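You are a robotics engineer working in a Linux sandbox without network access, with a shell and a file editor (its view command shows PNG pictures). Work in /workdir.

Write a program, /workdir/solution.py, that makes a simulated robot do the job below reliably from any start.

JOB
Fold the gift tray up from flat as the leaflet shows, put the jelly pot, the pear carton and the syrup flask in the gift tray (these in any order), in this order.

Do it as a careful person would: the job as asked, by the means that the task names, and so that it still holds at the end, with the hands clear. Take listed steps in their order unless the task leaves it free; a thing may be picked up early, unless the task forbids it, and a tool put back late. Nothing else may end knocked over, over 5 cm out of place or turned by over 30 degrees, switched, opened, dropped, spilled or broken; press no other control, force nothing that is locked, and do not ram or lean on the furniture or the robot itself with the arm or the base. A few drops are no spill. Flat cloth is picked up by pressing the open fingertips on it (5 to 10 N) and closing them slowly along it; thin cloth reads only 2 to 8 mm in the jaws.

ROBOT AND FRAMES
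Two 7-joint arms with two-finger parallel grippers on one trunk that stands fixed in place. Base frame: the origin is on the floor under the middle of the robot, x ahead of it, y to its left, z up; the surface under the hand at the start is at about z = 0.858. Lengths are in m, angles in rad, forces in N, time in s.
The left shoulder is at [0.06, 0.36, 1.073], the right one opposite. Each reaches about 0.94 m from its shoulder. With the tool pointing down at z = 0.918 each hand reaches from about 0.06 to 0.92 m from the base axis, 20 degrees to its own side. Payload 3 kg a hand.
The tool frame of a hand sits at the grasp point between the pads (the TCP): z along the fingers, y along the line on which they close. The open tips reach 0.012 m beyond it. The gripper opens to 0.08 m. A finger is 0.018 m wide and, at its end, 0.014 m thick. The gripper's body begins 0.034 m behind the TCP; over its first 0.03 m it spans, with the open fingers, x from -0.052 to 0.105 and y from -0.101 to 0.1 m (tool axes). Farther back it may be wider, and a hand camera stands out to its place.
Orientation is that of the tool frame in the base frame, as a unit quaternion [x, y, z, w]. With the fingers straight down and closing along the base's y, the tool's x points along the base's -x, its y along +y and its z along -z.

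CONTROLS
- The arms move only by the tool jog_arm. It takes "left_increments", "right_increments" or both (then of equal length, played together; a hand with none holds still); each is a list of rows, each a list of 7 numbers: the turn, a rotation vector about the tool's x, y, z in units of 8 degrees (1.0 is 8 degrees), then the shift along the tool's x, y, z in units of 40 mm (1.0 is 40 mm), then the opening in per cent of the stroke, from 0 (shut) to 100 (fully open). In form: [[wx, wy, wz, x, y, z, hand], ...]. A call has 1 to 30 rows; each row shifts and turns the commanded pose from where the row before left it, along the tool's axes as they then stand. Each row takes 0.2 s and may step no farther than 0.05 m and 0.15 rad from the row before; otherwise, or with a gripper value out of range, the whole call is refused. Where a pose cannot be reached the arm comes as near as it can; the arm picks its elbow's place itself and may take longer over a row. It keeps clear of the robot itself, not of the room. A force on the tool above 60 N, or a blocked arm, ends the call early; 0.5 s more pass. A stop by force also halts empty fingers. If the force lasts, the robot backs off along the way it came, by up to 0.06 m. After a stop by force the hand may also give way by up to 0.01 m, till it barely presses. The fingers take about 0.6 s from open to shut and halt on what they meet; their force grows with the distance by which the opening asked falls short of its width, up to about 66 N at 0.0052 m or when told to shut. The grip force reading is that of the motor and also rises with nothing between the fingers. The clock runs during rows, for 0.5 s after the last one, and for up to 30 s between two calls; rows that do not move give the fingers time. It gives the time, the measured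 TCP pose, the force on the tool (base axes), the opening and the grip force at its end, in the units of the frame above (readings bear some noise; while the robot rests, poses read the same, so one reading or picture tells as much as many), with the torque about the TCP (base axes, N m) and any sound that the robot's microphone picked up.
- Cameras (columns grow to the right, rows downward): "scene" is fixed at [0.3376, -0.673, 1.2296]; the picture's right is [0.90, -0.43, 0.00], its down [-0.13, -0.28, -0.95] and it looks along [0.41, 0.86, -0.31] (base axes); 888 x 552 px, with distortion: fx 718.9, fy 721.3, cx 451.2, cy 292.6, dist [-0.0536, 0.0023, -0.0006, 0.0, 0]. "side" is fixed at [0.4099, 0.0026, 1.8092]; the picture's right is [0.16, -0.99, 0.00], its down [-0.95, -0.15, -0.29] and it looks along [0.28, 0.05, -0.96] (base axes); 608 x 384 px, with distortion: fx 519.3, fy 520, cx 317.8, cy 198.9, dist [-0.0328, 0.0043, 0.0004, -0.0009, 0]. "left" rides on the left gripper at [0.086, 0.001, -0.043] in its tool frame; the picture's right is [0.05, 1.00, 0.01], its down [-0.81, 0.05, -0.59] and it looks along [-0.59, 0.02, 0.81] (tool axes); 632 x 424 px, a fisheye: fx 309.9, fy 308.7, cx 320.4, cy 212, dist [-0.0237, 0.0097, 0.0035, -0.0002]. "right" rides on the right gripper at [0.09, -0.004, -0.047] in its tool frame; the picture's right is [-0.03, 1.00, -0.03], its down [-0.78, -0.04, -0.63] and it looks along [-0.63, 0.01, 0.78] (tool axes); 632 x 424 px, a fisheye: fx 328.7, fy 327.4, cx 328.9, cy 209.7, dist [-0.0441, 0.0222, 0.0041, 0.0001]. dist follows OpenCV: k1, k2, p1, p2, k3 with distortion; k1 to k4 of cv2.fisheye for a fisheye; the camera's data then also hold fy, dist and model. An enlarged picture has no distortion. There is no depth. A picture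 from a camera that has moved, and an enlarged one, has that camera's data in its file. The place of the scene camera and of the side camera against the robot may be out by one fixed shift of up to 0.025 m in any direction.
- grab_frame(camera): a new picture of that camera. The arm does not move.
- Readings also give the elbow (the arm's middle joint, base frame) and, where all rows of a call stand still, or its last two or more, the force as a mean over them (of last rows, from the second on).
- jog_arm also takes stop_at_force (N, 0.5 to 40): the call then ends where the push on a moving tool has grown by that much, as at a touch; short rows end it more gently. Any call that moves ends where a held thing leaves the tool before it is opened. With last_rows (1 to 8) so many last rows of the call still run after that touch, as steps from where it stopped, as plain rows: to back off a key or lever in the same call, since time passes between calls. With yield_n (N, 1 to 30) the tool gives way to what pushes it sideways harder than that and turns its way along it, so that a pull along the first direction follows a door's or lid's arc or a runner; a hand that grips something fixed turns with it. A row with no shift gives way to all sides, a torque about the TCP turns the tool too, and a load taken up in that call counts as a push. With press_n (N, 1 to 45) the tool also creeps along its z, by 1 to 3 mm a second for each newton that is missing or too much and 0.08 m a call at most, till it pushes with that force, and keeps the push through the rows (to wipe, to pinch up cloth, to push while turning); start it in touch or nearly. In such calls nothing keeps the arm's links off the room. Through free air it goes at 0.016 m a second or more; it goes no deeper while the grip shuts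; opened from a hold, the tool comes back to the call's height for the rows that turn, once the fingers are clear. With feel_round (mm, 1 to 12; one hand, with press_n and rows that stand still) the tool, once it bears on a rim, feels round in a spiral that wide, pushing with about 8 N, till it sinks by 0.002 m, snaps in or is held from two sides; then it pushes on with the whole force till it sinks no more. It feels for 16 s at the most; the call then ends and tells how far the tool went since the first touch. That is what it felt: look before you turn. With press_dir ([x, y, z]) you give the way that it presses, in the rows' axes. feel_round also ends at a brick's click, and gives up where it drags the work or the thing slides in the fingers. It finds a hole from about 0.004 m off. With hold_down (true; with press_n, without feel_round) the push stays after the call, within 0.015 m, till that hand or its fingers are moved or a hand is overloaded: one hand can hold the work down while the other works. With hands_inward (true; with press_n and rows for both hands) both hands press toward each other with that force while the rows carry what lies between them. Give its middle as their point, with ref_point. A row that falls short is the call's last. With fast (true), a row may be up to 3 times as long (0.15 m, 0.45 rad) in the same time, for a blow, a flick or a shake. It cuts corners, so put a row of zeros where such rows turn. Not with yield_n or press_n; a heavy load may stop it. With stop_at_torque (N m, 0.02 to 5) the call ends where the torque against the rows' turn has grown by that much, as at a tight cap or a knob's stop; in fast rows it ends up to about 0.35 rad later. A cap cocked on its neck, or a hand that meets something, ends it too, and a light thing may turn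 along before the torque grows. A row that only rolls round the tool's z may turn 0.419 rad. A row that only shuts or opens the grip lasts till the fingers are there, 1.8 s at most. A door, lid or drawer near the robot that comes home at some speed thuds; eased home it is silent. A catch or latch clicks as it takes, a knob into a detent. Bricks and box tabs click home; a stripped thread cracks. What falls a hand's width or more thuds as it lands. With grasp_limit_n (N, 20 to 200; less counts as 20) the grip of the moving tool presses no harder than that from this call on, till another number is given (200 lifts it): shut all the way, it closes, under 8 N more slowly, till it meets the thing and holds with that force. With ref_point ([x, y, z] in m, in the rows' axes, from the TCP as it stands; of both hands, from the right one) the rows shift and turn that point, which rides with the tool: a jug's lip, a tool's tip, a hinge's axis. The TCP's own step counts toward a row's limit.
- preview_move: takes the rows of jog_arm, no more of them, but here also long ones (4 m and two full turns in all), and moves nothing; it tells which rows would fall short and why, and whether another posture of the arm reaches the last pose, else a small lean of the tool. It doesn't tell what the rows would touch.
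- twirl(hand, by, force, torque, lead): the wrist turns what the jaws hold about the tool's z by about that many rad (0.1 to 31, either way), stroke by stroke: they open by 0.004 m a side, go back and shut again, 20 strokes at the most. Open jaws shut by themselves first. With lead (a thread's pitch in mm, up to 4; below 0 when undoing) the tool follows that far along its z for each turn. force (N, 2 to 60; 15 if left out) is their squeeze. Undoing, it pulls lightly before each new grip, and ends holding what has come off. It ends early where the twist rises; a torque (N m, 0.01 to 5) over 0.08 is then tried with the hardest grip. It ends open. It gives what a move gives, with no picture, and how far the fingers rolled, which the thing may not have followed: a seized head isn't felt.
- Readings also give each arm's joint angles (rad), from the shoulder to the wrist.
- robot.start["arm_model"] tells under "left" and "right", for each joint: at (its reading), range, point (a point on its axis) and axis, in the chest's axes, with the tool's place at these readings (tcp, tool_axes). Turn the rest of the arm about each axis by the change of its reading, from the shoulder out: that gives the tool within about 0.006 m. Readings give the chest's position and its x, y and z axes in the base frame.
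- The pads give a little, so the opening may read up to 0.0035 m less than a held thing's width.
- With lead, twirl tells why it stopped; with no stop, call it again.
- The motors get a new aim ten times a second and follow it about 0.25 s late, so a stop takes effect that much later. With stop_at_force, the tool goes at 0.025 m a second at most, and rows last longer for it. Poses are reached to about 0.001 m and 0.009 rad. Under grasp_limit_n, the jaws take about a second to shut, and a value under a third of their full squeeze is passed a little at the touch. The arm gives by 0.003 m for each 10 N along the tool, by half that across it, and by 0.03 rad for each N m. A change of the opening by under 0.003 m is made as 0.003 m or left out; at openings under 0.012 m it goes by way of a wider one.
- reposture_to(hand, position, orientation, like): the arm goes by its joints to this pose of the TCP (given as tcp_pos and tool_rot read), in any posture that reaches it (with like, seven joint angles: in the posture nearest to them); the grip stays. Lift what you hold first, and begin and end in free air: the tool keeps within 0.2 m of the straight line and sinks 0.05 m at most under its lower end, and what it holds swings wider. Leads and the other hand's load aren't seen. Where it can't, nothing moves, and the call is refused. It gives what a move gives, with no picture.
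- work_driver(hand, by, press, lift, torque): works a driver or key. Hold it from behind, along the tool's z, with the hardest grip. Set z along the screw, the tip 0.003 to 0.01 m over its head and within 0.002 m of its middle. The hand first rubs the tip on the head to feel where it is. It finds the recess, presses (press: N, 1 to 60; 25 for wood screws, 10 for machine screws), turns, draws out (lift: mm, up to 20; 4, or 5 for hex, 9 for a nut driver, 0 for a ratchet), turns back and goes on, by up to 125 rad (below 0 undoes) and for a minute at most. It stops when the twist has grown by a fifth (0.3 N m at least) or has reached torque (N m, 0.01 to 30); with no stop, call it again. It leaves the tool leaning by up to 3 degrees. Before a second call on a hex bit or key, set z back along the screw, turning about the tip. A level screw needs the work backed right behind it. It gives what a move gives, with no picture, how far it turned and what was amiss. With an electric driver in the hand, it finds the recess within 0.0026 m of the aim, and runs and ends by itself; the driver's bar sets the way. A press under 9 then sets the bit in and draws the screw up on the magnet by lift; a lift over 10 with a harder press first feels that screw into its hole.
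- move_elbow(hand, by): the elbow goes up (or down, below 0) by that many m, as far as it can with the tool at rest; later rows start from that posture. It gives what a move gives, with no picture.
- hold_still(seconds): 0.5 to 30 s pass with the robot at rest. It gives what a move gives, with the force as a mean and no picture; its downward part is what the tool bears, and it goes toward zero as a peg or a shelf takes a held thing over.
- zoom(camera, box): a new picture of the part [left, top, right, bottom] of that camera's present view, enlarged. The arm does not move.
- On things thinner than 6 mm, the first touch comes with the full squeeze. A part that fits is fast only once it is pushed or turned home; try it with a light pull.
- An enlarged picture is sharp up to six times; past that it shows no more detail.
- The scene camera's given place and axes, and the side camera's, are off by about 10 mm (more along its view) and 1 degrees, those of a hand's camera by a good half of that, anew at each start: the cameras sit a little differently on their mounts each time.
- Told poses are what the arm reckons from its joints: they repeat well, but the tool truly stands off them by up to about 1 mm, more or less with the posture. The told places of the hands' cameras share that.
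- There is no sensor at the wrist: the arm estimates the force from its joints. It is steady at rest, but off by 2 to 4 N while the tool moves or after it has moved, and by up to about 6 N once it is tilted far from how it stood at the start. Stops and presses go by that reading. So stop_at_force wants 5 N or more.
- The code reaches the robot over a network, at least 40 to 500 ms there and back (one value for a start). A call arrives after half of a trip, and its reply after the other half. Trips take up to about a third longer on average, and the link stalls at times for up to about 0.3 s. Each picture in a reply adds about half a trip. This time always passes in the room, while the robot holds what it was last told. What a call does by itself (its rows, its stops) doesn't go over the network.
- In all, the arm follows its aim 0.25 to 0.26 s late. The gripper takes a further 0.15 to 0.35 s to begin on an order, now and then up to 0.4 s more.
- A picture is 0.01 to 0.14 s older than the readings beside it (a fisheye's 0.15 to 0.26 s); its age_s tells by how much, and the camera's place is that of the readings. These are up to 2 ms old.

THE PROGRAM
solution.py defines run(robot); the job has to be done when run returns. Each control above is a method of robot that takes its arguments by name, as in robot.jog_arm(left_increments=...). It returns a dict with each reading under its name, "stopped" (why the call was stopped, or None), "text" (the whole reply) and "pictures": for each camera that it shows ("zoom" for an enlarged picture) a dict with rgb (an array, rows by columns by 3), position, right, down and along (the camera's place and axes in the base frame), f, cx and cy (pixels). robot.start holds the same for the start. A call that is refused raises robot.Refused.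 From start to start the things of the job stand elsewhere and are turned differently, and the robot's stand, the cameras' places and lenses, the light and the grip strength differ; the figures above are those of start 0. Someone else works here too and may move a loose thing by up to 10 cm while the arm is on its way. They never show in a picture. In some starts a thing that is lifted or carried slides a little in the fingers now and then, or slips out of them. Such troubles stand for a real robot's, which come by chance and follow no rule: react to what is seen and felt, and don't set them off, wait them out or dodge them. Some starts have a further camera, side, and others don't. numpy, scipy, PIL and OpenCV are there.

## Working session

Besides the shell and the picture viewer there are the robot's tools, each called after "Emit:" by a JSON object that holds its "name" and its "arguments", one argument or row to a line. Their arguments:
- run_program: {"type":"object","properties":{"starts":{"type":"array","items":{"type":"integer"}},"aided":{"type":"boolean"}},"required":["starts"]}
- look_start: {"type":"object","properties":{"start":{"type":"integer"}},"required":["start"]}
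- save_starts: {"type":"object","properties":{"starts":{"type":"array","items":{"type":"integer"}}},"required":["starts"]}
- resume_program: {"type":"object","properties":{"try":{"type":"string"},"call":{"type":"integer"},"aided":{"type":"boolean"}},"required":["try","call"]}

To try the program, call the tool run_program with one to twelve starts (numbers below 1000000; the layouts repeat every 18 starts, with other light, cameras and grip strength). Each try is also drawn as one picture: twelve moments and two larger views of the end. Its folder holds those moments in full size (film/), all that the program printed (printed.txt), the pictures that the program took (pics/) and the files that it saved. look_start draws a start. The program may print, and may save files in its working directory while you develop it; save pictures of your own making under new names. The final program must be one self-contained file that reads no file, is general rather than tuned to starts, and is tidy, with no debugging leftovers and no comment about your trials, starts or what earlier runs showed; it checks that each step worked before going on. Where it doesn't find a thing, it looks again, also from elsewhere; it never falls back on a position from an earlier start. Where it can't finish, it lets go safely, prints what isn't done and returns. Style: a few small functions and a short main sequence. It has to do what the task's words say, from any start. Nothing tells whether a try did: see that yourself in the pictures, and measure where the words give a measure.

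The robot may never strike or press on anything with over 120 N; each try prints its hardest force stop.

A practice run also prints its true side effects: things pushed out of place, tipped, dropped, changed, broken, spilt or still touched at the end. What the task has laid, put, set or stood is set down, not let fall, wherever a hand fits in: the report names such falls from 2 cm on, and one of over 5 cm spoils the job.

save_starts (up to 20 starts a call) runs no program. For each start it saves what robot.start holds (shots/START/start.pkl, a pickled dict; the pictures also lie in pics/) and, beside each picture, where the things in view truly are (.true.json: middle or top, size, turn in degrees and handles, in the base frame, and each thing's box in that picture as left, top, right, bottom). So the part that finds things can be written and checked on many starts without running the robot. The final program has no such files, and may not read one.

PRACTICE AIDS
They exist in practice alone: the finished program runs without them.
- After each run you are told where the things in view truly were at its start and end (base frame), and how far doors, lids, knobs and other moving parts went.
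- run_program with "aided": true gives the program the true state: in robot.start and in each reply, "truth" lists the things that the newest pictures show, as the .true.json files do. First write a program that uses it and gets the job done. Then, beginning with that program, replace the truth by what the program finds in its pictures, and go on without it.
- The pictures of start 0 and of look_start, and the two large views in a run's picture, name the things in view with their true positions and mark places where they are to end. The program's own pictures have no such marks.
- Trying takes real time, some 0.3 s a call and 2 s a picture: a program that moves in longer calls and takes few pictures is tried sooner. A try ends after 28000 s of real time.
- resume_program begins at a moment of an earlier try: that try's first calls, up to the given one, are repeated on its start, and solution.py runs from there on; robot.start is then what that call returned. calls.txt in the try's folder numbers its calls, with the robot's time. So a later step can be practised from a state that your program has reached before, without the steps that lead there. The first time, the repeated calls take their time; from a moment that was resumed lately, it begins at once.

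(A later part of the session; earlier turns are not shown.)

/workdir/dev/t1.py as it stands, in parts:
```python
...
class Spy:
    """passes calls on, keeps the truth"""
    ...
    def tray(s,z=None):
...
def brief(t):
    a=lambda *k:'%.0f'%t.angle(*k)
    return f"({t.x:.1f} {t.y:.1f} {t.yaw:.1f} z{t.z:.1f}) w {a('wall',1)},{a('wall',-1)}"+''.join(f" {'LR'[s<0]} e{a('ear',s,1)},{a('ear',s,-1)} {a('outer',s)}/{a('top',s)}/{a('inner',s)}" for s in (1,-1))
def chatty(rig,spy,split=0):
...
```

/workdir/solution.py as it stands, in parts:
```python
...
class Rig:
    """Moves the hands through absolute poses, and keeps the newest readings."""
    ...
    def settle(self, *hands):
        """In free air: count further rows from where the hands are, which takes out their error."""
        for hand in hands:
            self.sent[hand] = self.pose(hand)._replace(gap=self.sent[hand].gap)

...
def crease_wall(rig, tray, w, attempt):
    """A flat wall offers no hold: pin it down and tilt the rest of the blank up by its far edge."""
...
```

Emit:
{"name": "run_program", "arguments": {
  "starts": [37,38,39,40,41,42]
}}

```text
start 37: the program ran to its end; ended at 747 s after 390 calls; force stops 0; side effects: none; picture: runs/118_start37/film.png
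truly, at the start (base frame, m): gift tray middle [0.554, 0.249, 0.868], turned -74.0 degrees; jelly pot middle [0.554, -0.076, 0.908], turned -97.0 degrees; gift tray inside top [0.558, 0.25, 0.87], turned -74.0 degrees; pear carton middle [0.638, -0.026, 0.921], turned -173.0 degrees; syrup flask middle [0.729, 0.007, 0.944], turned 94.0 degrees; gift tray left outer wall middle [0.516, 0.381, 0.868], turned to 0.0 degrees (shut 90.0, open 0.0); gift tray left wall top middle [0.509, 0.407, 0.868], turned to 0.0 degrees (shut 90.0, open 0.0); gift tray left front ear middle [0.43, 0.358, 0.868], turned to 0.0 degrees (shut 90.0, open 0.0); gift tray left inner wall middle [0.502, 0.433, 0.868], turned to 0.0 degrees (shut 90.0, open 0.0); gift tray left back ear middle [0.602, 0.407, 0.868], turned to 0.0 degrees (shut 90.0, open 0.0); gift tray front wall middle [0.467, 0.224, 0.868], turned to 0.0 degrees (shut 90.0, open 0.0); gift tray back wall middle [0.641, 0.274, 0.868], turned to 0.0 degrees (shut 90.0, open 0.0); hazelnut cup middle [0.612, -0.24, 0.904], turned -112.0 degrees; juice glass middle [0.487, 0.592, 0.909], turned 101.0 degrees; gift tray right board middle [0.642, -0.034, 0.873], turned -70.0 degrees; gift tray right outer wall middle [0.592, 0.117, 0.868], turned to 0.0 degrees (shut 90.0, open 0.0)
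truly, at the end (base frame, m): gift tray middle [0.503, 0.184, 0.868], turned -103.0 degrees; jelly pot middle [0.488, 0.122, 0.899], turned -50.0 degrees; gift tray inside top [0.507, 0.183, 0.87], turned -103.0 degrees; pear carton middle [0.527, 0.244, 0.912], turned 167.0 degrees; syrup flask middle [0.483, 0.191, 0.935], turned 96.0 degrees; gift tray left wall top middle [0.528, 0.292, 0.916], turned to 89.5 degrees (shut 90.0, open 0.0); gift tray left inner wall middle [0.527, 0.288, 0.893], turned to 89.6 degrees (shut 90.0, open 0.0); gift tray left outer wall middle [0.528, 0.295, 0.892], turned to 89.4 degrees (shut 90.0, open 0.0); gift tray left front ear middle [0.491, 0.3, 0.891], turned to 89.6 degrees (shut 90.0, open 0.0); gift tray left back ear middle [0.564, 0.283, 0.891], turned to 89.6 degrees (shut 90.0, open 0.0); gift tray front wall middle [0.438, 0.199, 0.892], turned to 89.4 degrees (shut 90.0, open 0.0); gift tray back wall middle [0.568, 0.169, 0.892], turned to 89.4 degrees (shut 90.0, open 0.0); gift tray right board middle [0.642, -0.034, 0.873], turned -70.0 degrees; gift tray right wall top middle [0.478, 0.077, 0.916], turned to 87.7 degrees (shut 90.0, open 0.0); gift tray right back ear middle [0.515, 0.069, 0.891], turned to 89.6 degrees (shut 90.0, open 0.0); gift tray right inner wall middle [0.479, 0.081, 0.893], turned to 91.5 degrees (shut 90.0, open 0.0)
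truly, parts that move: gift tray left outer wall turns from 90 (shut) to 0 (open) degrees: 0 at the start, -0.1 to 90.6 on the way, 89.4 at the end; gift tray left wall top turns from 90 (shut) to 0 (open) degrees: 0 at the start, 0 to 91.1 on the way, 89.5 at the end; gift tray left front ear turns from 90 (shut) to 0 (open) degrees: 0 at the start, -78.8 to 157.2 on the way, 89.6 at the end; gift tray left inner wall turns from 90 (shut) to 0 (open) degrees: 0 at the start, 0 to 130.6 on the way, 89.6 at the end; gift tray left back ear turns from 90 (shut) to 0 (open) degrees: 0 at the start, -74.3 to 155 on the way, 89.6 at the end; gift tray front wall turns from 90 (shut) to 0 (open) degrees: 0 at the start, -0.1 to 161.1 on the way, 89.4 at the end; gift tray back wall turns from 90 (shut) to 0 (open) degrees: 0 at the start, -0.1 to 159.6 on the way, 89.4 at the end; gift tray right outer wall turns from 90 (shut) to 0 (open) degrees: 0 at the start, -0.1 to 90.7 on the way, 89.4 at the end
The tray is folded, and the three gifts stand in it.

start 38: the program ran to its end; ended at 740 s after 384 calls; force stops 1, the hardest at 93 N; side effects: none; picture: runs/118_start38/film.png
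truly, at the start (base frame, m): gift tray middle [0.557, 0.203, 0.857], turned 92.0 degrees; jelly pot middle [0.495, -0.166, 0.898], turned 3.0 degrees; gift tray inside top [0.553, 0.203, 0.858], turned 92.0 degrees; pear carton middle [0.581, -0.178, 0.91], turned -6.0 degrees; syrup flask middle [0.669, -0.157, 0.932], turned 120.0 degrees; gift tray right board middle [0.575, -0.169, 0.861], turned -91.0 degrees; gift tray right outer wall middle [0.553, 0.34, 0.857], turned to 0.0 degrees (shut 90.0, open 0.0); gift tray front wall middle [0.648, 0.206, 0.857], turned to 0.0 degrees (shut 90.0, open 0.0); gift tray right wall top middle [0.552, 0.368, 0.857], turned to 0.0 degrees (shut 90.0, open 0.0); gift tray back wall middle [0.467, 0.2, 0.857], turned to 0.0 degrees (shut 90.0, open 0.0); gift tray right front ear middle [0.642, 0.345, 0.857], turned to 0.0 degrees (shut 90.0, open 0.0); gift tray right back ear middle [0.464, 0.339, 0.857], turned to 0.0 degrees (shut 90.0, open 0.0); hazelnut cup middle [0.581, -0.334, 0.893], turned -138.0 degrees; gift tray right inner wall middle [0.551, 0.395, 0.857], turned to 0.0 degrees (shut 90.0, open 0.0); gift tray left inner wall middle [0.563, 0.011, 0.857], turned to 0.0 degrees (shut 90.0, open 0.0); gift tray left wall top middle [0.562, 0.038, 0.857], turned to 0.0 degrees (shut 90.0, open 0.0)
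truly, at the end (base frame, m): gift tray middle [0.517, 0.18, 0.857], turned 87.0 degrees; jelly pot middle [0.513, 0.111, 0.889], turned 60.0 degrees; gift tray inside top [0.513, 0.18, 0.858], turned 87.0 degrees; pear carton middle [0.54, 0.236, 0.9], turned -4.0 degrees; syrup flask middle [0.496, 0.181, 0.922], turned 147.0 degrees; gift tray right wall top middle [0.523, 0.29, 0.905], turned to 87.7 degrees (shut 90.0, open 0.0); gift tray right inner wall middle [0.522, 0.286, 0.881], turned to 91.4 degrees (shut 90.0, open 0.0); gift tray right outer wall middle [0.523, 0.293, 0.881], turned to 89.4 degrees (shut 90.0, open 0.0); gift tray right back ear middle [0.485, 0.292, 0.88], turned to 89.6 degrees (shut 90.0, open 0.0); gift tray front wall middle [0.583, 0.176, 0.881], turned to 89.4 degrees (shut 90.0, open 0.0); gift tray back wall middle [0.45, 0.183, 0.881], turned to 89.4 degrees (shut 90.0, open 0.0); gift tray right board middle [0.575, -0.169, 0.861], turned -91.0 degrees; gift tray left wall top middle [0.511, 0.07, 0.905], turned to 87.4 degrees (shut 90.0, open 0.0); gift tray left inner wall middle [0.511, 0.073, 0.881], turned to 91.7 degrees (shut 90.0, open 0.0); gift tray left outer wall middle [0.511, 0.066, 0.881], turned to 89.4 degrees (shut 90.0, open 0.0); gift tray left front ear middle [0.548, 0.068, 0.88], turned to 89.6 degrees (shut 90.0, open 0.0)
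truly, parts that move: gift tray right outer wall turns from 90 (shut) to 0 (open) degrees: 0 at the start, -0.1 to 90.6 on the way, 89.4 at the end; gift tray front wall turns from 90 (shut) to 0 (open) degrees: 0 at the start, -0.1 to 159.3 on the way, 89.4 at the end; gift tray right wall top turns from 90 (shut) to 0 (open) degrees: 0 at the start, -0.2 to 89.7 on the way, 87.7 at the end; gift tray back wall turns from 90 (shut) to 0 (open) degrees: 0 at the start, -0.1 to 161.3 on the way, 89.4 at the end; gift tray right front ear turns from 90 (shut) to 0 (open) degrees: 0 at the start, -73.4 to 154.4 on the way, 89.6 at the end; gift tray right back ear turns from 90 (shut) to 0 (open) degrees: 0 at the start, -78.9 to 155.6 on the way, 89.6 at the end; gift tray right inner wall turns from 90 (shut) to 0 (open) degrees: 0 at the start, 0 to 129.9 on the way, 91.4 at the end; gift tray left inner wall turns from 90 (shut) to 0 (open) degrees: 0 at the start, 0 to 136.8 on the way, 91.7 at the end
raise_end broke off: stopped in row 15 (left hand): the force on the tool passed its limit at 93 N (the readings are from after the stop); the commanded pose is now the measured one
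The tray is folded, and the three gifts stand in it.

start 39: the program ran to its end; ended at 784 s after 375 calls; force stops 0; side effects: none; picture: runs/118_start39/film.png
truly, at the start (base frame, m): gift tray middle [0.634, 0.166, 0.858], turned -80.0 degrees; jelly pot middle [0.628, -0.174, 0.901], turned 179.0 degrees; gift tray inside top [0.638, 0.167, 0.859], turned -80.0 degrees; pear carton middle [0.712, -0.12, 0.908], turned 148.0 degrees; syrup flask middle [0.775, -0.095, 0.931], turned 19.0 degrees; gift tray left front ear middle [0.523, 0.289, 0.858], turned to 0.0 degrees (shut 90.0, open 0.0); gift tray left outer wall middle [0.611, 0.302, 0.858], turned to 0.0 degrees (shut 90.0, open 0.0); gift tray left wall top middle [0.606, 0.329, 0.858], turned to 0.0 degrees (shut 90.0, open 0.0); gift tray left inner wall middle [0.602, 0.355, 0.858], turned to 0.0 degrees (shut 90.0, open 0.0); hazelnut cup middle [0.757, -0.289, 0.894], turned -94.0 degrees; gift tray front wall middle [0.544, 0.151, 0.858], turned to 0.0 degrees (shut 90.0, open 0.0); gift tray left back ear middle [0.699, 0.319, 0.858], turned to 0.0 degrees (shut 90.0, open 0.0); gift tray right board middle [0.707, -0.125, 0.862], turned -63.0 degrees; oat cup middle [0.733, -0.412, 0.894], turned -54.0 degrees; gift tray back wall middle [0.723, 0.181, 0.858], turned to 0.0 degrees (shut 90.0, open 0.0); juice glass middle [0.531, 0.555, 0.899], turned 103.0 degrees
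truly, at the end (base frame, m): gift tray middle [0.512, 0.194, 0.858], turned -86.0 degrees; jelly pot middle [0.515, 0.127, 0.892], turned -101.0 degrees; gift tray inside top [0.516, 0.194, 0.859], turned -86.0 degrees; pear carton middle [0.49, 0.185, 0.899], turned -86.0 degrees; syrup flask middle [0.529, 0.259, 0.922], turned 52.0 degrees; gift tray left wall top middle [0.504, 0.304, 0.906], turned to 88.4 degrees (shut 90.0, open 0.0); gift tray left inner wall middle [0.505, 0.3, 0.882], turned to 90.7 degrees (shut 90.0, open 0.0); gift tray left outer wall middle [0.504, 0.307, 0.882], turned to 89.4 degrees (shut 90.0, open 0.0); gift tray left back ear middle [0.542, 0.306, 0.881], turned to 89.6 degrees (shut 90.0, open 0.0); gift tray left front ear middle [0.467, 0.301, 0.881], turned to 89.6 degrees (shut 90.0, open 0.0); gift tray back wall middle [0.578, 0.198, 0.882], turned to 89.5 degrees (shut 90.0, open 0.0); gift tray front wall middle [0.445, 0.189, 0.882], turned to 89.5 degrees (shut 90.0, open 0.0); gift tray right board middle [0.707, -0.125, 0.862], turned -63.0 degrees; gift tray right wall top middle [0.519, 0.083, 0.906], turned to 89.0 degrees (shut 90.0, open 0.0); gift tray right inner wall middle [0.518, 0.087, 0.882], turned to 90.2 degrees (shut 90.0, open 0.0); gift tray right outer wall middle [0.519, 0.08, 0.882], turned to 89.4 degrees (shut 90.0, open 0.0)
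truly, parts that move: gift tray left front ear turns from 90 (shut) to 0 (open) degrees: 0 at the start, -78.9 to 156.4 on the way, 89.6 at the end; gift tray left outer wall turns from 90 (shut) to 0 (open) degrees: 0 at the start, -0.1 to 90.6 on the way, 89.4 at the end; gift tray left wall top turns from 90 (shut) to 0 (open) degrees: 0 at the start, 0 to 89.9 on the way, 88.4 at the end; gift tray left inner wall turns from 90 (shut) to 0 (open) degrees: 0 at the start, 0 to 128.6 on the way, 90.7 at the end; gift tray front wall turns from 90 (shut) to 0 (open) degrees: 0 at the start, -0.1 to 161.3 on the way, 89.5 at the end; gift tray left back ear turns from 90 (shut) to 0 (open) degrees: 0 at the start, -74.4 to 156.2 on the way, 89.6 at the end; gift tray back wall turns from 90 (shut) to 0 (open) degrees: 0 at the start, -0.1 to 159.6 on the way, 89.5 at the end; gift tray right front ear turns from 90 (shut) to 0 (open) degrees: 0 at the start, -78.9 to 158.6 on the way, 89.6 at the end
The tray is folded, and the three gifts stand in it.

start 40: the program ran to its end; ended at 563 s after 314 calls; force stops 0; side effects: none; picture: runs/118_start40/film.png
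truly, at the start (base frame, m): gift tray middle [0.735, 0.206, 0.857], turned 65.0 degrees; jelly pot middle [0.551, -0.071, 0.899], turned -104.0 degrees; gift tray inside top [0.732, 0.208, 0.859], turned 65.0 degrees; pear carton middle [0.633, -0.087, 0.912], turned -139.0 degrees; syrup flask middle [0.704, -0.12, 0.931], turned -46.0 degrees; gift tray right board middle [0.627, -0.096, 0.862], turned -106.0 degrees; hazelnut cup middle [0.58, -0.33, 0.893], turned -176.0 degrees; gift tray back wall middle [0.653, 0.244, 0.857], turned to 0.0 degrees (shut 90.0, open 0.0); gift tray left inner wall middle [0.654, 0.032, 0.857], turned to 0.0 degrees (shut 90.0, open 0.0); gift tray right back ear middle [0.713, 0.37, 0.857], turned to 0.0 degrees (shut 90.0, open 0.0); gift tray left wall top middle [0.666, 0.057, 0.857], turned to 0.0 degrees (shut 90.0, open 0.0); gift tray left back ear middle [0.596, 0.118, 0.857], turned to 0.0 degrees (shut 90.0, open 0.0); gift tray left outer wall middle [0.677, 0.081, 0.857], turned to 0.0 degrees (shut 90.0, open 0.0); gift tray right outer wall middle [0.794, 0.331, 0.857], turned to 0.0 degrees (shut 90.0, open 0.0); gift tray left front ear middle [0.757, 0.042, 0.857], turned to 0.0 degrees (shut 90.0, open 0.0); gift tray right wall top middle [0.805, 0.355, 0.857], turned to 0.0 degrees (shut 90.0, open 0.0)
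truly, at the end (base frame, m): gift tray middle [0.506, 0.313, 0.857], turned 80.0 degrees; jelly pot middle [0.551, -0.071, 0.899], turned -104.0 degrees; gift tray inside top [0.502, 0.314, 0.859], turned 80.0 degrees; pear carton middle [0.633, -0.087, 0.912], turned -139.0 degrees; syrup flask middle [0.704, -0.12, 0.931], turned -46.0 degrees; gift tray left inner wall middle [0.482, 0.173, 0.91], turned to 78.9 degrees (shut 90.0, open 0.0); gift tray right wall top middle [0.525, 0.422, 0.905], turned to 88.8 degrees (shut 90.0, open 0.0); gift tray left wall top middle [0.48, 0.161, 0.889], turned to 10.4 degrees (shut 90.0, open 0.0); gift tray right outer wall middle [0.525, 0.425, 0.881], turned to 89.4 degrees (shut 90.0, open 0.0); gift tray right inner wall middle [0.524, 0.418, 0.882], turned to 90.3 degrees (shut 90.0, open 0.0); gift tray right front ear middle [0.562, 0.415, 0.881], turned to 89.6 degrees (shut 90.0, open 0.0); gift tray left front ear middle [0.525, 0.195, 0.881], turned to 83.8 degrees (shut 90.0, open 0.0); gift tray left back ear middle [0.45, 0.208, 0.881], turned to 83.8 degrees (shut 90.0, open 0.0); gift tray right back ear middle [0.487, 0.428, 0.881], turned to 89.5 degrees (shut 90.0, open 0.0); gift tray left outer wall middle [0.484, 0.182, 0.872], turned to 37.1 degrees (shut 90.0, open 0.0); gift tray front wall middle [0.572, 0.301, 0.881], turned to 88.3 degrees (shut 90.0, open 0.0)
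truly, parts that move: gift tray back wall turns from 90 (shut) to 0 (open) degrees: 0 at the start, -0.1 to 161.5 on the way, 88.3 at the end; gift tray left inner wall turns from 90 (shut) to 0 (open) degrees: 0 at the start, 0 to 136.5 on the way, 78.9 at the end; gift tray right back ear turns from 90 (shut) to 0 (open) degrees: 0 at the start, -78.9 to 154.5 on the way, 89.5 at the end; gift tray left wall top turns from 90 (shut) to 0 (open) degrees: 0 at the start, 0 to 23.5 on the way, 10.4 at the end; gift tray left back ear turns from 90 (shut) to 0 (open) degrees: 0 at the start, -78.9 to 154.2 on the way, 83.8 at the end; gift tray left outer wall turns from 90 (shut) to 0 (open) degrees: 0 at the start, -0.1 to 90.5 on the way, 37.1 at the end; gift tray right outer wall turns from 90 (shut) to 0 (open) degrees: 0 at the start, -0.1 to 90.6 on the way, 89.4 at the end; gift tray left front ear turns from 90 (shut) to 0 (open) degrees: 0 at the start, -66.6 to 153.8 on the way, 83.8 at the end
lock_end broke off: a move was stopped again and again
lock_end broke off: the inner wall jams
lock_end broke off: the end wall does not give way
lock_end broke off: the inner wall jams
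The tray is neither fully folded nor filled: an end wall does not lock.

start 41: the program ran to its end; ended at 258 s after 144 calls; force stops 0; side effects: none; picture: runs/118_start41/film.png
truly, at the start (base frame, m): gift tray middle [0.67, 0.102, 0.871], turned 94.0 degrees; jelly pot middle [0.564, -0.212, 0.914], turned 150.0 degrees; gift tray inside top [0.666, 0.101, 0.873], turned 94.0 degrees; pear carton middle [0.657, -0.214, 0.923], turned -132.0 degrees; syrup flask middle [0.739, -0.205, 0.951], turned -110.0 degrees; gift tray right back ear middle [0.572, 0.235, 0.871], turned to 0.0 degrees (shut 90.0, open 0.0); gift tray right outer wall middle [0.661, 0.239, 0.871], turned to 0.0 degrees (shut 90.0, open 0.0); gift tray right wall top middle [0.66, 0.266, 0.871], turned to 0.0 degrees (shut 90.0, open 0.0); gift tray right inner wall middle [0.658, 0.293, 0.871], turned to 0.0 degrees (shut 90.0, open 0.0); gift tray back wall middle [0.579, 0.096, 0.871], turned to 0.0 degrees (shut 90.0, open 0.0); gift tray right front ear middle [0.75, 0.246, 0.871], turned to 0.0 degrees (shut 90.0, open 0.0); juice glass middle [0.684, 0.436, 0.912], turned 86.0 degrees; hazelnut cup middle [0.639, -0.376, 0.907], turned -100.0 degrees; gift tray right board middle [0.649, -0.21, 0.875], turned -94.0 degrees; gift tray front wall middle [0.76, 0.107, 0.871], turned to 0.0 degrees (shut 90.0, open 0.0); orange half middle [0.799, 0.433, 0.902], turned 86.0 degrees
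truly, at the end (base frame, m): gift tray middle [0.495, 0.188, 0.871], turned 86.0 degrees; jelly pot middle [0.564, -0.212, 0.914], turned 150.0 degrees; gift tray inside top [0.491, 0.188, 0.873], turned 86.0 degrees; pear carton middle [0.657, -0.214, 0.923], turned -132.0 degrees; syrup flask middle [0.739, -0.205, 0.951], turned -110.0 degrees; gift tray left outer wall middle [0.485, 0.05, 0.872], turned to 0.8 degrees (shut 90.0, open 0.0); gift tray right outer wall middle [0.505, 0.325, 0.872], turned to 0.8 degrees (shut 90.0, open 0.0); gift tray left wall top middle [0.483, 0.023, 0.872], turned to -0.0 degrees (shut 90.0, open 0.0); gift tray right wall top middle [0.507, 0.352, 0.872], turned to -0.0 degrees (shut 90.0, open 0.0); gift tray left inner wall middle [0.481, -0.004, 0.872], turned to 0.0 degrees (shut 90.0, open 0.0); gift tray right inner wall middle [0.509, 0.379, 0.872], turned to 0.0 degrees (shut 90.0, open 0.0); gift tray right front ear middle [0.593, 0.32, 0.879], turned to 0.5 degrees (shut 90.0, open 0.0); gift tray left front ear middle [0.572, 0.042, 0.879], turned to 0.6 degrees (shut 90.0, open 0.0); gift tray left back ear middle [0.396, 0.055, 0.874], turned to 0.7 degrees (shut 90.0, open 0.0); gift tray right back ear middle [0.417, 0.333, 0.874], turned to 0.7 degrees (shut 90.0, open 0.0); gift tray front wall middle [0.584, 0.181, 0.879], turned to 19.3 degrees (shut 90.0, open 0.0)
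truly, parts that move: gift tray right back ear turns from 90 (shut) to 0 (open) degrees: 0 at the start, 0 to 0.7 on the way, 0.7 at the end; gift tray right outer wall turns from 90 (shut) to 0 (open) degrees: 0 at the start, 0 to 1.4 on the way, 0.8 at the end; gift tray right wall top turns from 90 (shut) to 0 (open) degrees: 0 at the start, 0 to 0 on the way, -0 at the end; gift tray right inner wall turns from 90 (shut) to 0 (open) degrees: 0 at the start, 0 to 0 on the way, 0 at the end; gift tray back wall turns from 90 (shut) to 0 (open) degrees: 0 at the start, -0.1 to 26.8 on the way, 7.1 at the end; gift tray right front ear turns from 90 (shut) to 0 (open) degrees: 0 at the start, 0 to 0.5 on the way, 0.5 at the end; gift tray front wall turns from 90 (shut) to 0 (open) degrees: 0 at the start, 0 to 42.4 on the way, 19.3 at the end; gift tray left back ear turns from 90 (shut) to 0 (open) degrees: 0 at the start, 0 to 0.7 on the way, 0.7 at the end
The tray is neither fully folded nor filled: crease_wall did not work.

start 42: the program ran to its end; ended at 639 s after 347 calls; force stops 0; side effects: none; picture: runs/118_start42/film.png
truly, at the start (base frame, m): gift tray middle [0.619, 0.161, 0.857], turned 113.0 degrees; jelly pot middle [0.578, -0.159, 0.9], turned 33.0 degrees; gift tray inside top [0.616, 0.16, 0.859], turned 113.0 degrees; pear carton middle [0.68, -0.136, 0.908], turned -11.0 degrees; syrup flask middle [0.752, -0.102, 0.928], turned 55.0 degrees; gift tray right outer wall middle [0.567, 0.288, 0.857], turned to 0.0 degrees (shut 90.0, open 0.0); gift tray right wall top middle [0.556, 0.313, 0.857], turned to 0.0 degrees (shut 90.0, open 0.0); gift tray right board middle [0.669, -0.132, 0.862], turned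 -75.0 degrees; gift tray right back ear middle [0.483, 0.255, 0.857], turned to 0.0 degrees (shut 90.0, open 0.0); gift tray right inner wall middle [0.546, 0.338, 0.857], turned to 0.0 degrees (shut 90.0, open 0.0); gift tray left back ear middle [0.59, -0.002, 0.857], turned to 0.0 degrees (shut 90.0, open 0.0); gift tray right front ear middle [0.648, 0.324, 0.857], turned to 0.0 degrees (shut 90.0, open 0.0); hazelnut cup middle [0.647, -0.331, 0.894], turned -146.0 degrees; gift tray back wall middle [0.536, 0.126, 0.857], turned to 0.0 degrees (shut 90.0, open 0.0); gift tray left inner wall middle [0.693, -0.016, 0.857], turned to 0.0 degrees (shut 90.0, open 0.0); gift tray left wall top middle [0.683, 0.009, 0.857], turned to 0.0 degrees (shut 90.0, open 0.0)
truly, at the end (base frame, m): gift tray middle [0.509, 0.18, 0.857], turned 85.0 degrees; jelly pot middle [0.514, 0.242, 0.891], turned 103.0 degrees; gift tray inside top [0.505, 0.18, 0.859], turned 85.0 degrees; pear carton middle [0.503, 0.121, 0.899], turned 85.0 degrees; syrup flask middle [0.487, 0.187, 0.92], turned 80.0 degrees; gift tray right wall top middle [0.519, 0.289, 0.905], turned to 88.7 degrees (shut 90.0, open 0.0); gift tray right inner wall middle [0.518, 0.286, 0.882], turned to 90.4 degrees (shut 90.0, open 0.0); gift tray right outer wall middle [0.519, 0.293, 0.881], turned to 89.4 degrees (shut 90.0, open 0.0); gift tray right back ear middle [0.481, 0.293, 0.88], turned to 89.6 degrees (shut 90.0, open 0.0); gift tray back wall middle [0.443, 0.185, 0.881], turned to 89.4 degrees (shut 90.0, open 0.0); gift tray front wall middle [0.576, 0.174, 0.881], turned to 89.4 degrees (shut 90.0, open 0.0); gift tray right board middle [0.669, -0.132, 0.862], turned -75.0 degrees;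 gift tray left wall top middle [0.5, 0.07, 0.905], turned to 89.1 degrees (shut 90.0, open 0.0); gift tray left inner wall middle [0.5, 0.074, 0.882], turned to 90.0 degrees (shut 90.0, open 0.0); gift tray left outer wall middle [0.499, 0.066, 0.881], turned to 89.4 degrees (shut 90.0, open 0.0); gift tray left back ear middle [0.462, 0.073, 0.88], turned to 89.6 degrees (shut 90.0, open 0.0)
truly, parts that move: gift tray right outer wall turns from 90 (shut) to 0 (open) degrees: 0 at the start, -0.1 to 90.6 on the way, 89.4 at the end; gift tray right wall top turns from 90 (shut) to 0 (open) degrees: 0 at the start, 0 to 90.5 on the way, 88.7 at the end; gift tray right back ear turns from 90 (shut) to 0 (open) degrees: 0 at the start, -78.9 to 156.3 on the way, 89.6 at the end; gift tray right inner wall turns from 90 (shut) to 0 (open) degrees: 0 at the start, 0 to 130.9 on the way, 90.4 at the end; gift tray left back ear turns from 90 (shut) to 0 (open) degrees: 0 at the start, -78.9 to 155.8 on the way, 89.6 at the end; gift tray right front ear turns from 90 (shut) to 0 (open) degrees: 0 at the start, -75.4 to 157.6 on the way, 89.6 at the end; gift tray back wall turns from 90 (shut) to 0 (open) degrees: 0 at the start, -0.1 to 161.6 on the way, 89.4 at the end; gift tray left inner wall turns from 90 (shut) to 0 (open) degrees: 0 at the start, 0 to 136.1 on the way, 90 at the end
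The tray is folded, and the three gifts stand in it.
```

```bash
cd /workdir && ls runs/118_start38 runs/118_start38/pics | head -120 | tr '\n' ' '; echo; for s in 38 40 41; do echo == $s; awk '{printf "%s:%s%s ", $1, int($2), ($4=="grab_frame"?"G":($4=="jog_arm"?"":$4))}' runs/118_start$s/calls.txt | cut -c1-3000; echo; done; cat dev/t6.py
```

```text
runs/118_start38: calls.txt film film.png pics printed.txt solution.py  runs/118_start38/pics: 000_left.json 000_left.png 000_right.json 000_right.png 000_scene.json 000_scene.png 000_side.json 000_side.png 002_left.json 002_left.png 003_right.json 003_right.png 006_left.json 006_left.png 007_right.json 007_right.png 009_left.json 009_left.png 010_right.json 010_right.png 023_left.json 023_left.png 024_right.json 024_right.png 028_left.json 028_left.png 029_right.json 029_right.png 031_left.json 031_left.png 032_right.json 032_right.png 057_left.json 057_left.png 058_right.json 058_right.png 080_left.json 080_left.png 081_right.json 081_right.png 102_left.json 102_left.png 103_right.json 103_right.png 121_left.json 121_left.png 122_right.json 122_right.png 145_left.json 145_left.png 146_right.json 146_right.png 163_left.json 163_left.png 164_right.json 164_right.png 170_left.json 170_left.png 171_right.json 171_right.png 195_left.json 195_left.png 196_right.json 196_right.png 218_left.json 218_left.png 219_right.json 219_right.png 241_left.json 241_left.png 242_right.json 242_right.png 277_left.json 277_left.png 278_right.json 278_right.png 296_left.json 296_left.png 297_right.json 297_right.png 334_left.json 334_left.png 335_right.json 335_right.png 342_left.json 342_left.png 343_right.json 343_right.png 345_left.json 345_left.png 346_right.json 346_right.png 348_left.json 348_left.png 349_right.json 349_right.png 353_right.json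 353_right.png 376_left.json 376_left.png 382_left.json 382_left.png 383_right.json 383_right.png 385_left.json 385_left.png 386_right.json 386_right.png 388_left.json 388_left.png 389_right.json 
== 38
1:2 2:2G 3:3G 4:5 5:5G 6:6G 7:10 8:10G 9:10G 10:19 11:21 12:24 13:26 14:29 15:32 16:35 17:36G 18:36G 19:38 20:41 21:41G 22:41G 23:45 24:45G 25:46G 26:49reposture_to 27:51 28:53move_elbow 29:55 30:56 31:57 32:59 33:60 34:61 35:62 36:62 37:63 38:64 39:65 40:67 41:72 42:75 43:77 44:80 45:80G 46:80G 47:84 48:86 49:87 50:88 51:90 52:91 53:91 54:92 55:93 56:94 57:95 58:97 59:102 60:105 61:107 62:109 63:110G 64:110G 65:113 66:115 67:117 68:118 69:119 70:120 71:121 72:122 73:123 74:123 75:130 76:131 77:132 78:134 79:137 80:139 81:139G 82:139G 83:144 84:146 85:147 86:148 87:149 88:150 89:151 90:158 91:159 92:160 93:161 94:163 95:165 96:168 97:168G 98:168G 99:174 100:177 101:179 102:180 103:181 104:182 105:183 106:184 107:185 108:186 109:187 110:192 111:194 112:197 113:202 114:205 115:207 116:209 117:209G 118:209G 119:214 120:216 121:217 122:218 123:219 124:219 125:221 126:226 127:228 128:231 129:236 130:238 131:240 132:242 133:242G 134:242G 135:248 136:251 137:254 138:257 139:257G 140:258G 141:266 142:267move_elbow 143:269 144:270 145:271 146:272 147:274 148:275 149:275 150:276 151:277 152:278 153:279 154:281 155:283 156:290 157:292 158:294 159:297 160:301 161:301G 162:302G 163:308 164:310 165:312 166:313 167:314 168:315 169:316 170:317 171:318 172:319 173:320 174:321 175:323 176:325 177:332 178:335 179:337 180:339 181:344 182:344G 183:344G 184:351 185:353 186:354 187:356 188:357 189:358 190:359 191:360 192:361 193:362 194:362 195:363 196:366 197:368 198:375 199:376 200:379 201:381 202:385 203:386G 204:386G 205:393 206:395 207:396 208:397 209:398 210:399 211:400 212:401 213:402 214:403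 215:410 216:411 217:413 218:415 219:418 220:419 221:420 222:421 223:422 224:423 225:426 226:427 227:428 228:429 229:430 230:431 231:432 232:433 233:436 234:438 235:442 236:442G 237:442G 238:449 239:451 240:452 241:454 242:455 243:456 244:456 245:457 246:458 247:460 248:462 249:469 250:472 251:475 252:478 253:481 254:482G 255:482G 256:489 257:491 258:492 259:493 260:494 261:495 262:496 263:496 264:503 265:505 266:507 267:508 268:511 269:512 270:514 271:515 272:516 273:517 274:518 275:519 276:522 277:523 278:524 279:525 280:526 281:527 282:528 283:529 284:530 285:531 286:532 287:536 288:538 289:542 290:542G 291:542G 292:549 293:550 294:554 295:557 296:561 297:562G 298:562G 299:565 300:566G 301:566G 302:569 303:569G 304:569G 305:578 306:581 307:581G 308:583 309:586 310:587 311:588 312:590 313:591 314:593 315:595 316:597 317:598 318:600 319:602 320:603 321:605 322:606 323:608 324:610 325:611 326:612 327:614 328:619 329:619G 330:621 331:625 332:626 333:629 334:635 335:635G 336:635G 337:639 338:639G 339:639G 340:642 341:642G 342:643G 343:653 344:657 345:657G 346:659 347:661 348:664 349:668 350:668G 351:669 352:673 353:675 354:677 355:683 356:683G 357:683G 358:687 359:687G 360:687G 361:690 362:691G 363:691G 364:701 365:704 366:704G 367:706 368:709 369:711 370:716 371:716G 372:718 373:722 374:724 375:726 376:732 377:732G 378:732G 379:736 380:736G 381:736G 382:739 383:739G 384:739G 

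== 40
1:1 2:4 3:4G 4:4G 5:6 6:6G 7:6G 8:10 9:11G 10:11G 11:20 12:23 13:25 14:27 15:33 16:35 17:38 18:38G 19:38G 20:40 21:43 22:43G 23:43G 24:47 25:47G 26:47G 27:50 28:54 29:54G 30:54G 31:57 32:57G 33:57G 34:61 35:61G 36:61G 37:70 38:72 39:75 40:77 41:80 42:82 43:86 44:86G 45:86G 46:87 47:91 48:91G 49:91G 50:94 51:94G 52:95G 53:99reposture_to 54:101 55:102move_elbow 56:104 57:105 58:107 59:108 60:109 61:110 62:111 63:111 64:112 65:113 66:114 67:114 68:116 69:121 70:125 71:127 72:130 73:130G 74:130G 75:133 76:135 77:136 78:137 79:138 80:139 81:140 82:141 83:142 84:143 85:143 86:144 87:146 88:151 89:153 90:155 91:158 92:158G 93:158G 94:162 95:164 96:165 97:166 98:167 99:168 100:168 101:169 102:170 103:171 104:171 105:172 106:179 107:180 108:181 109:183 110:186 111:188 112:188G 113:188G 114:192 115:194 116:195 117:196 118:197 119:198 120:199 121:200 122:207 123:208 124:209 125:209 126:210 127:212 128:214 129:216 130:216G 131:216G 132:222 133:225 134:227 135:228 136:229 137:230 138:231 139:232 140:232 141:233 142:234 143:235 144:236 145:241 146:243 147:246 148:250 149:252 150:255 151:257 152:257G 153:257G 154:261 155:262move_elbow 156:264 157:265 158:266 159:266 160:267 161:268 162:269 163:274 164:276 165:279 166:284 167:286 168:288 169:289 170:289G 171:290G 172:295 173:296move_elbow 174:298 175:299 176:301 177:301 178:302 179:303 180:304 181:305 182:306 183:307 184:307 185:308 186:310 187:312 188:318 189:321 190:324 191:327 192:330 193:330G 194:331G 195:337 196:339 197:341 198:342 199:342 200:343 201:344 202:345 203:346 204:346 205:347 206:348 207:355 208:356 209:358 210:360 211:362 212:364 213:365 214:366 215:367 216:368 217:369 218:370 219:372 220:374 221:375 222:376 223:376 224:377 225:378 226:381 227:383 228:386 229:386G 230:386G 231:393 232:395 233:396 234:397 235:398 236:399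 237:400 238:401 239:401 240:403 241:405 242:412 243:414 244:417 245:420 246:424 247:424G 248:424G 249:431 250:433 251:434 252:435 253:435 254:436 255:437 256:438 257:445 258:446 259:448 260:450 261:452 262:454 263:457 264:459 265:461 266:463 267:467 268:467G 269:467G 270:474 271:476 272:477 273:478 274:479 275:479 276:480 277:481 278:487 279:489 280:492 281:493 282:497 283:497G 284:497G 285:504 286:506 287:507 288:508 289:509 290:510 291:511 292:511 293:518 294:520 295:522 296:526 297:526G 298:526G 299:533 300:535 301:536 302:536 303:537 304:538 305:539 306:546 307:547 308:550 309:552 310:555 311:555G 312:556G 313:560 314:562 

== 41
1:3 2:3G 3:3G 4:6 5:6G 6:6G 7:10 8:11G 9:11G 10:20 11:22 12:24 13:26 14:32 15:34 16:38 17:38G 18:38G 19:40 20:43 21:44G 22:44G 23:48 24:48G 25:48G 26:51 27:56 28:56G 29:56G 30:59 31:59G 32:59G 33:64 34:64G 35:64G 36:73 37:75 38:77 39:79 40:83 41:85 42:88 43:88G 44:89G 45:91 46:94 47:94G 48:94G 49:98 50:98G 51:99G 52:102reposture_to 53:105 54:106move_elbow 55:108 56:110 57:111 58:112 59:113 60:114 61:115 62:116 63:117 64:118 65:120 66:125 67:128 68:130 69:132 70:132G 71:133G 72:136 73:138 74:140 75:141 76:142 77:143 78:144 79:145 80:146 81:147 82:149 83:154 84:157 85:159 86:161 87:161G 88:161G 89:166 90:168 91:169 92:170 93:171 94:172 95:173 96:174 97:175 98:176 99:177 100:179 101:184 102:187 103:189 104:191 105:191G 106:192G 107:196 108:197 109:199 110:200 111:201 112:202 113:203 114:204 115:205 116:206 117:207 118:209 119:214 120:217 121:219 122:221 123:221G 124:222G 125:226 126:228 127:229 128:231 129:232 130:233 131:234 132:235 133:236 134:237 135:237 136:240 137:244 138:248 139:250 140:252 141:252G 142:252G 143:255 144:257 

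def run(robot):
    spy=Spy(robot); rig=Rig(spy); t=Tray(495,140,-10,864)
    P=lambda s:print(s,arm_gap(rig.reply),swivel(rig.reply),swivel(rig.reply,'right'),arms(rig.reply))
    try:
        P('start')
        for c in ('scene','side'):
            with suppress(Exception): spy.grab_frame(camera=c)
        for h,by in ('left',-.02),('left',-.03),('right',-.02),('right',-.02),('right',.1),('left',.1):
            rig.reply=spy.move_elbow(hand=h,by=by); P(h+str(by))
        let_go(rig); rig.rise(1030)
        for yaw in (40,80):
          rig.go({'left':[Pose(t.at(240,0,170),down(yaw),80)],'right':[Pose(t.at(-240,0,230),along(t),80)]}); P('turned')
          for by in (-.05,.1,-.05,.1):
            rig.reply=spy.move_elbow(hand='left',by=by); P(by)
    except Trouble as e: print('TROUBLE',e)
    finally: print(' '*3000+'.')
```

View /workdir/runs/118_start41/film.png

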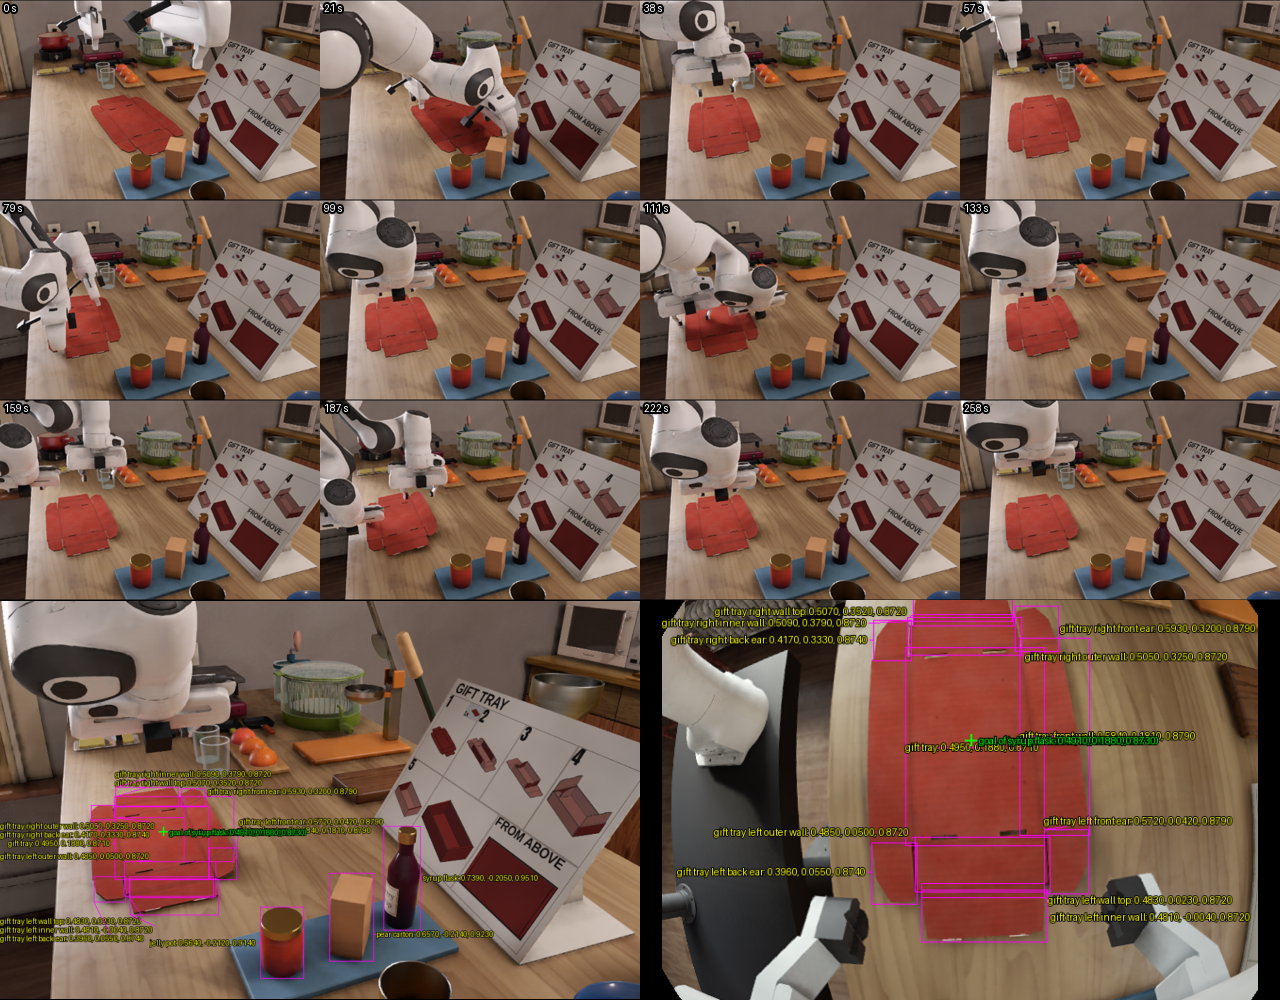

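```bash
cd /workdir && cat > dev/t6.py <<'E'

def run(robot):
    spy=Spy(robot); rig=Rig(spy)
    try:
        rig.reply=spy.hold_still(seconds=.5); rig.settle('left','right'); rig.aim=dict(rig.sent)
        for h in ('left','right'): spy.grab_frame(camera=h)
        t=spy.tray(); print(brief(t))
        chatty(rig,spy,1)
        crease_wall(rig,t,-1,0)
    except Trouble as e: print('TROUBLE',e)
    finally: print(' '*3000+'.')
E
cat src/*.py dev/t1.py dev/t6.py > solution.py
```

```text
(no output)
```

Emit:
{"name": "resume_program", "arguments": {
  "try": "118_start41",
  "call": 69,
  "aided": true
}}

```text
start 41: the program ran to its end; ended at 170 s after 33 calls; force stops 0; side effects: gift tray back is still touched; picture: runs/119_start41/film.png
truly, at the start (base frame, m): gift tray middle [0.67, 0.102, 0.871], turned 94.0 degrees; jelly pot middle [0.564, -0.212, 0.914], turned 150.0 degrees; gift tray inside top [0.666, 0.101, 0.873], turned 94.0 degrees; pear carton middle [0.657, -0.214, 0.923], turned -132.0 degrees; syrup flask middle [0.739, -0.205, 0.951], turned -110.0 degrees; gift tray right back ear middle [0.572, 0.235, 0.871], turned to 0.0 degrees (shut 90.0, open 0.0); gift tray right outer wall middle [0.661, 0.239, 0.871], turned to 0.0 degrees (shut 90.0, open 0.0); gift tray right wall top middle [0.66, 0.266, 0.871], turned to 0.0 degrees (shut 90.0, open 0.0); gift tray right inner wall middle [0.658, 0.293, 0.871], turned to 0.0 degrees (shut 90.0, open 0.0); gift tray back wall middle [0.579, 0.096, 0.871], turned to 0.0 degrees (shut 90.0, open 0.0); gift tray right front ear middle [0.75, 0.246, 0.871], turned to 0.0 degrees (shut 90.0, open 0.0); juice glass middle [0.684, 0.436, 0.912], turned 86.0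 degrees; hazelnut cup middle [0.639, -0.376, 0.907], turned -100.0 degrees; gift tray right board middle [0.649, -0.21, 0.875], turned -94.0 degrees; gift tray front wall middle [0.76, 0.107, 0.871], turned to 0.0 degrees (shut 90.0, open 0.0); orange half middle [0.799, 0.433, 0.902], turned 86.0 degrees
truly, at the end (base frame, m): gift tray middle [0.496, 0.187, 0.876], turned 86.0 degrees; jelly pot middle [0.564, -0.212, 0.914], turned 150.0 degrees; gift tray inside top [0.492, 0.187, 0.877], turned 86.0 degrees; pear carton middle [0.657, -0.214, 0.923], turned -132.0 degrees; syrup flask middle [0.739, -0.205, 0.951], turned -110.0 degrees; gift tray front wall middle [0.585, 0.18, 0.89], turned to 18.1 degrees (shut 90.0, open 0.0); gift tray back wall middle [0.406, 0.193, 0.871], turned to 3.9 degrees (shut 90.0, open 0.0); gift tray right front ear middle [0.594, 0.319, 0.889], turned to 0.5 degrees (shut 90.0, open 0.0); gift tray left back ear middle [0.397, 0.054, 0.872], turned to 0.8 degrees (shut 90.0, open 0.0); gift tray left front ear middle [0.573, 0.041, 0.889], turned to 0.6 degrees (shut 90.0, open 0.0); gift tray right back ear middle [0.418, 0.332, 0.872], turned to 0.8 degrees (shut 90.0, open 0.0); gift tray right outer wall middle [0.506, 0.324, 0.876], turned to 0.9 degrees (shut 90.0, open 0.0); gift tray left outer wall middle [0.486, 0.049, 0.876], turned to 0.9 degrees (shut 90.0, open 0.0); gift tray right wall top middle [0.508, 0.351, 0.877], turned to -0.0 degrees (shut 90.0, open 0.0); gift tray left wall top middle [0.484, 0.022, 0.877], turned to -0.0 degrees (shut 90.0, open 0.0); gift tray right inner wall middle [0.51, 0.378, 0.877], turned to 0.0 degrees (shut 90.0, open 0.0)
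truly, parts that move: gift tray right back ear turns from 90 (shut) to 0 (open) degrees: 0 at the start, 0 to 0.8 on the way, 0.8 at the end; gift tray right outer wall turns from 90 (shut) to 0 (open) degrees: 0 at the start, 0 to 1.4 on the way, 0.9 at the end; gift tray right wall top turns from 90 (shut) to 0 (open) degrees: 0 at the start, 0 to 0 on the way, -0 at the end; gift tray right inner wall turns from 90 (shut) to 0 (open) degrees: 0 at the start, 0 to 0 on the way, 0 at the end; gift tray back wall turns from 90 (shut) to 0 (open) degrees: 0 at the start, -0.1 to 23.8 on the way, 3.9 at the end; gift tray right front ear turns from 90 (shut) to 0 (open) degrees: 0 at the start, 0 to 0.5 on the way, 0.5 at the end; gift tray front wall turns from 90 (shut) to 0 (open) degrees: 0 at the start, 0 to 40.9 on the way, 18.1 at the end; gift tray left back ear turns from 90 (shut) to 0 (open) degrees: 0 at the start, 0 to 0.8 on the way, 0.8 at the end
                                                                                                                                                                                                                                                                                                                                                                                                                                                                                                                                                                                                                                                                                                                                                                                                                                                                                                                                                                                                                                                                                                                                                                                                                                                                                                                                                                                                                                                                               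                                                                                                                                                                                                                                                                                                                                                                                                                                                                                                                                                                                                                                                                                                                                                                                                                                                                                                                                                                                                                                                                                                                   .
```

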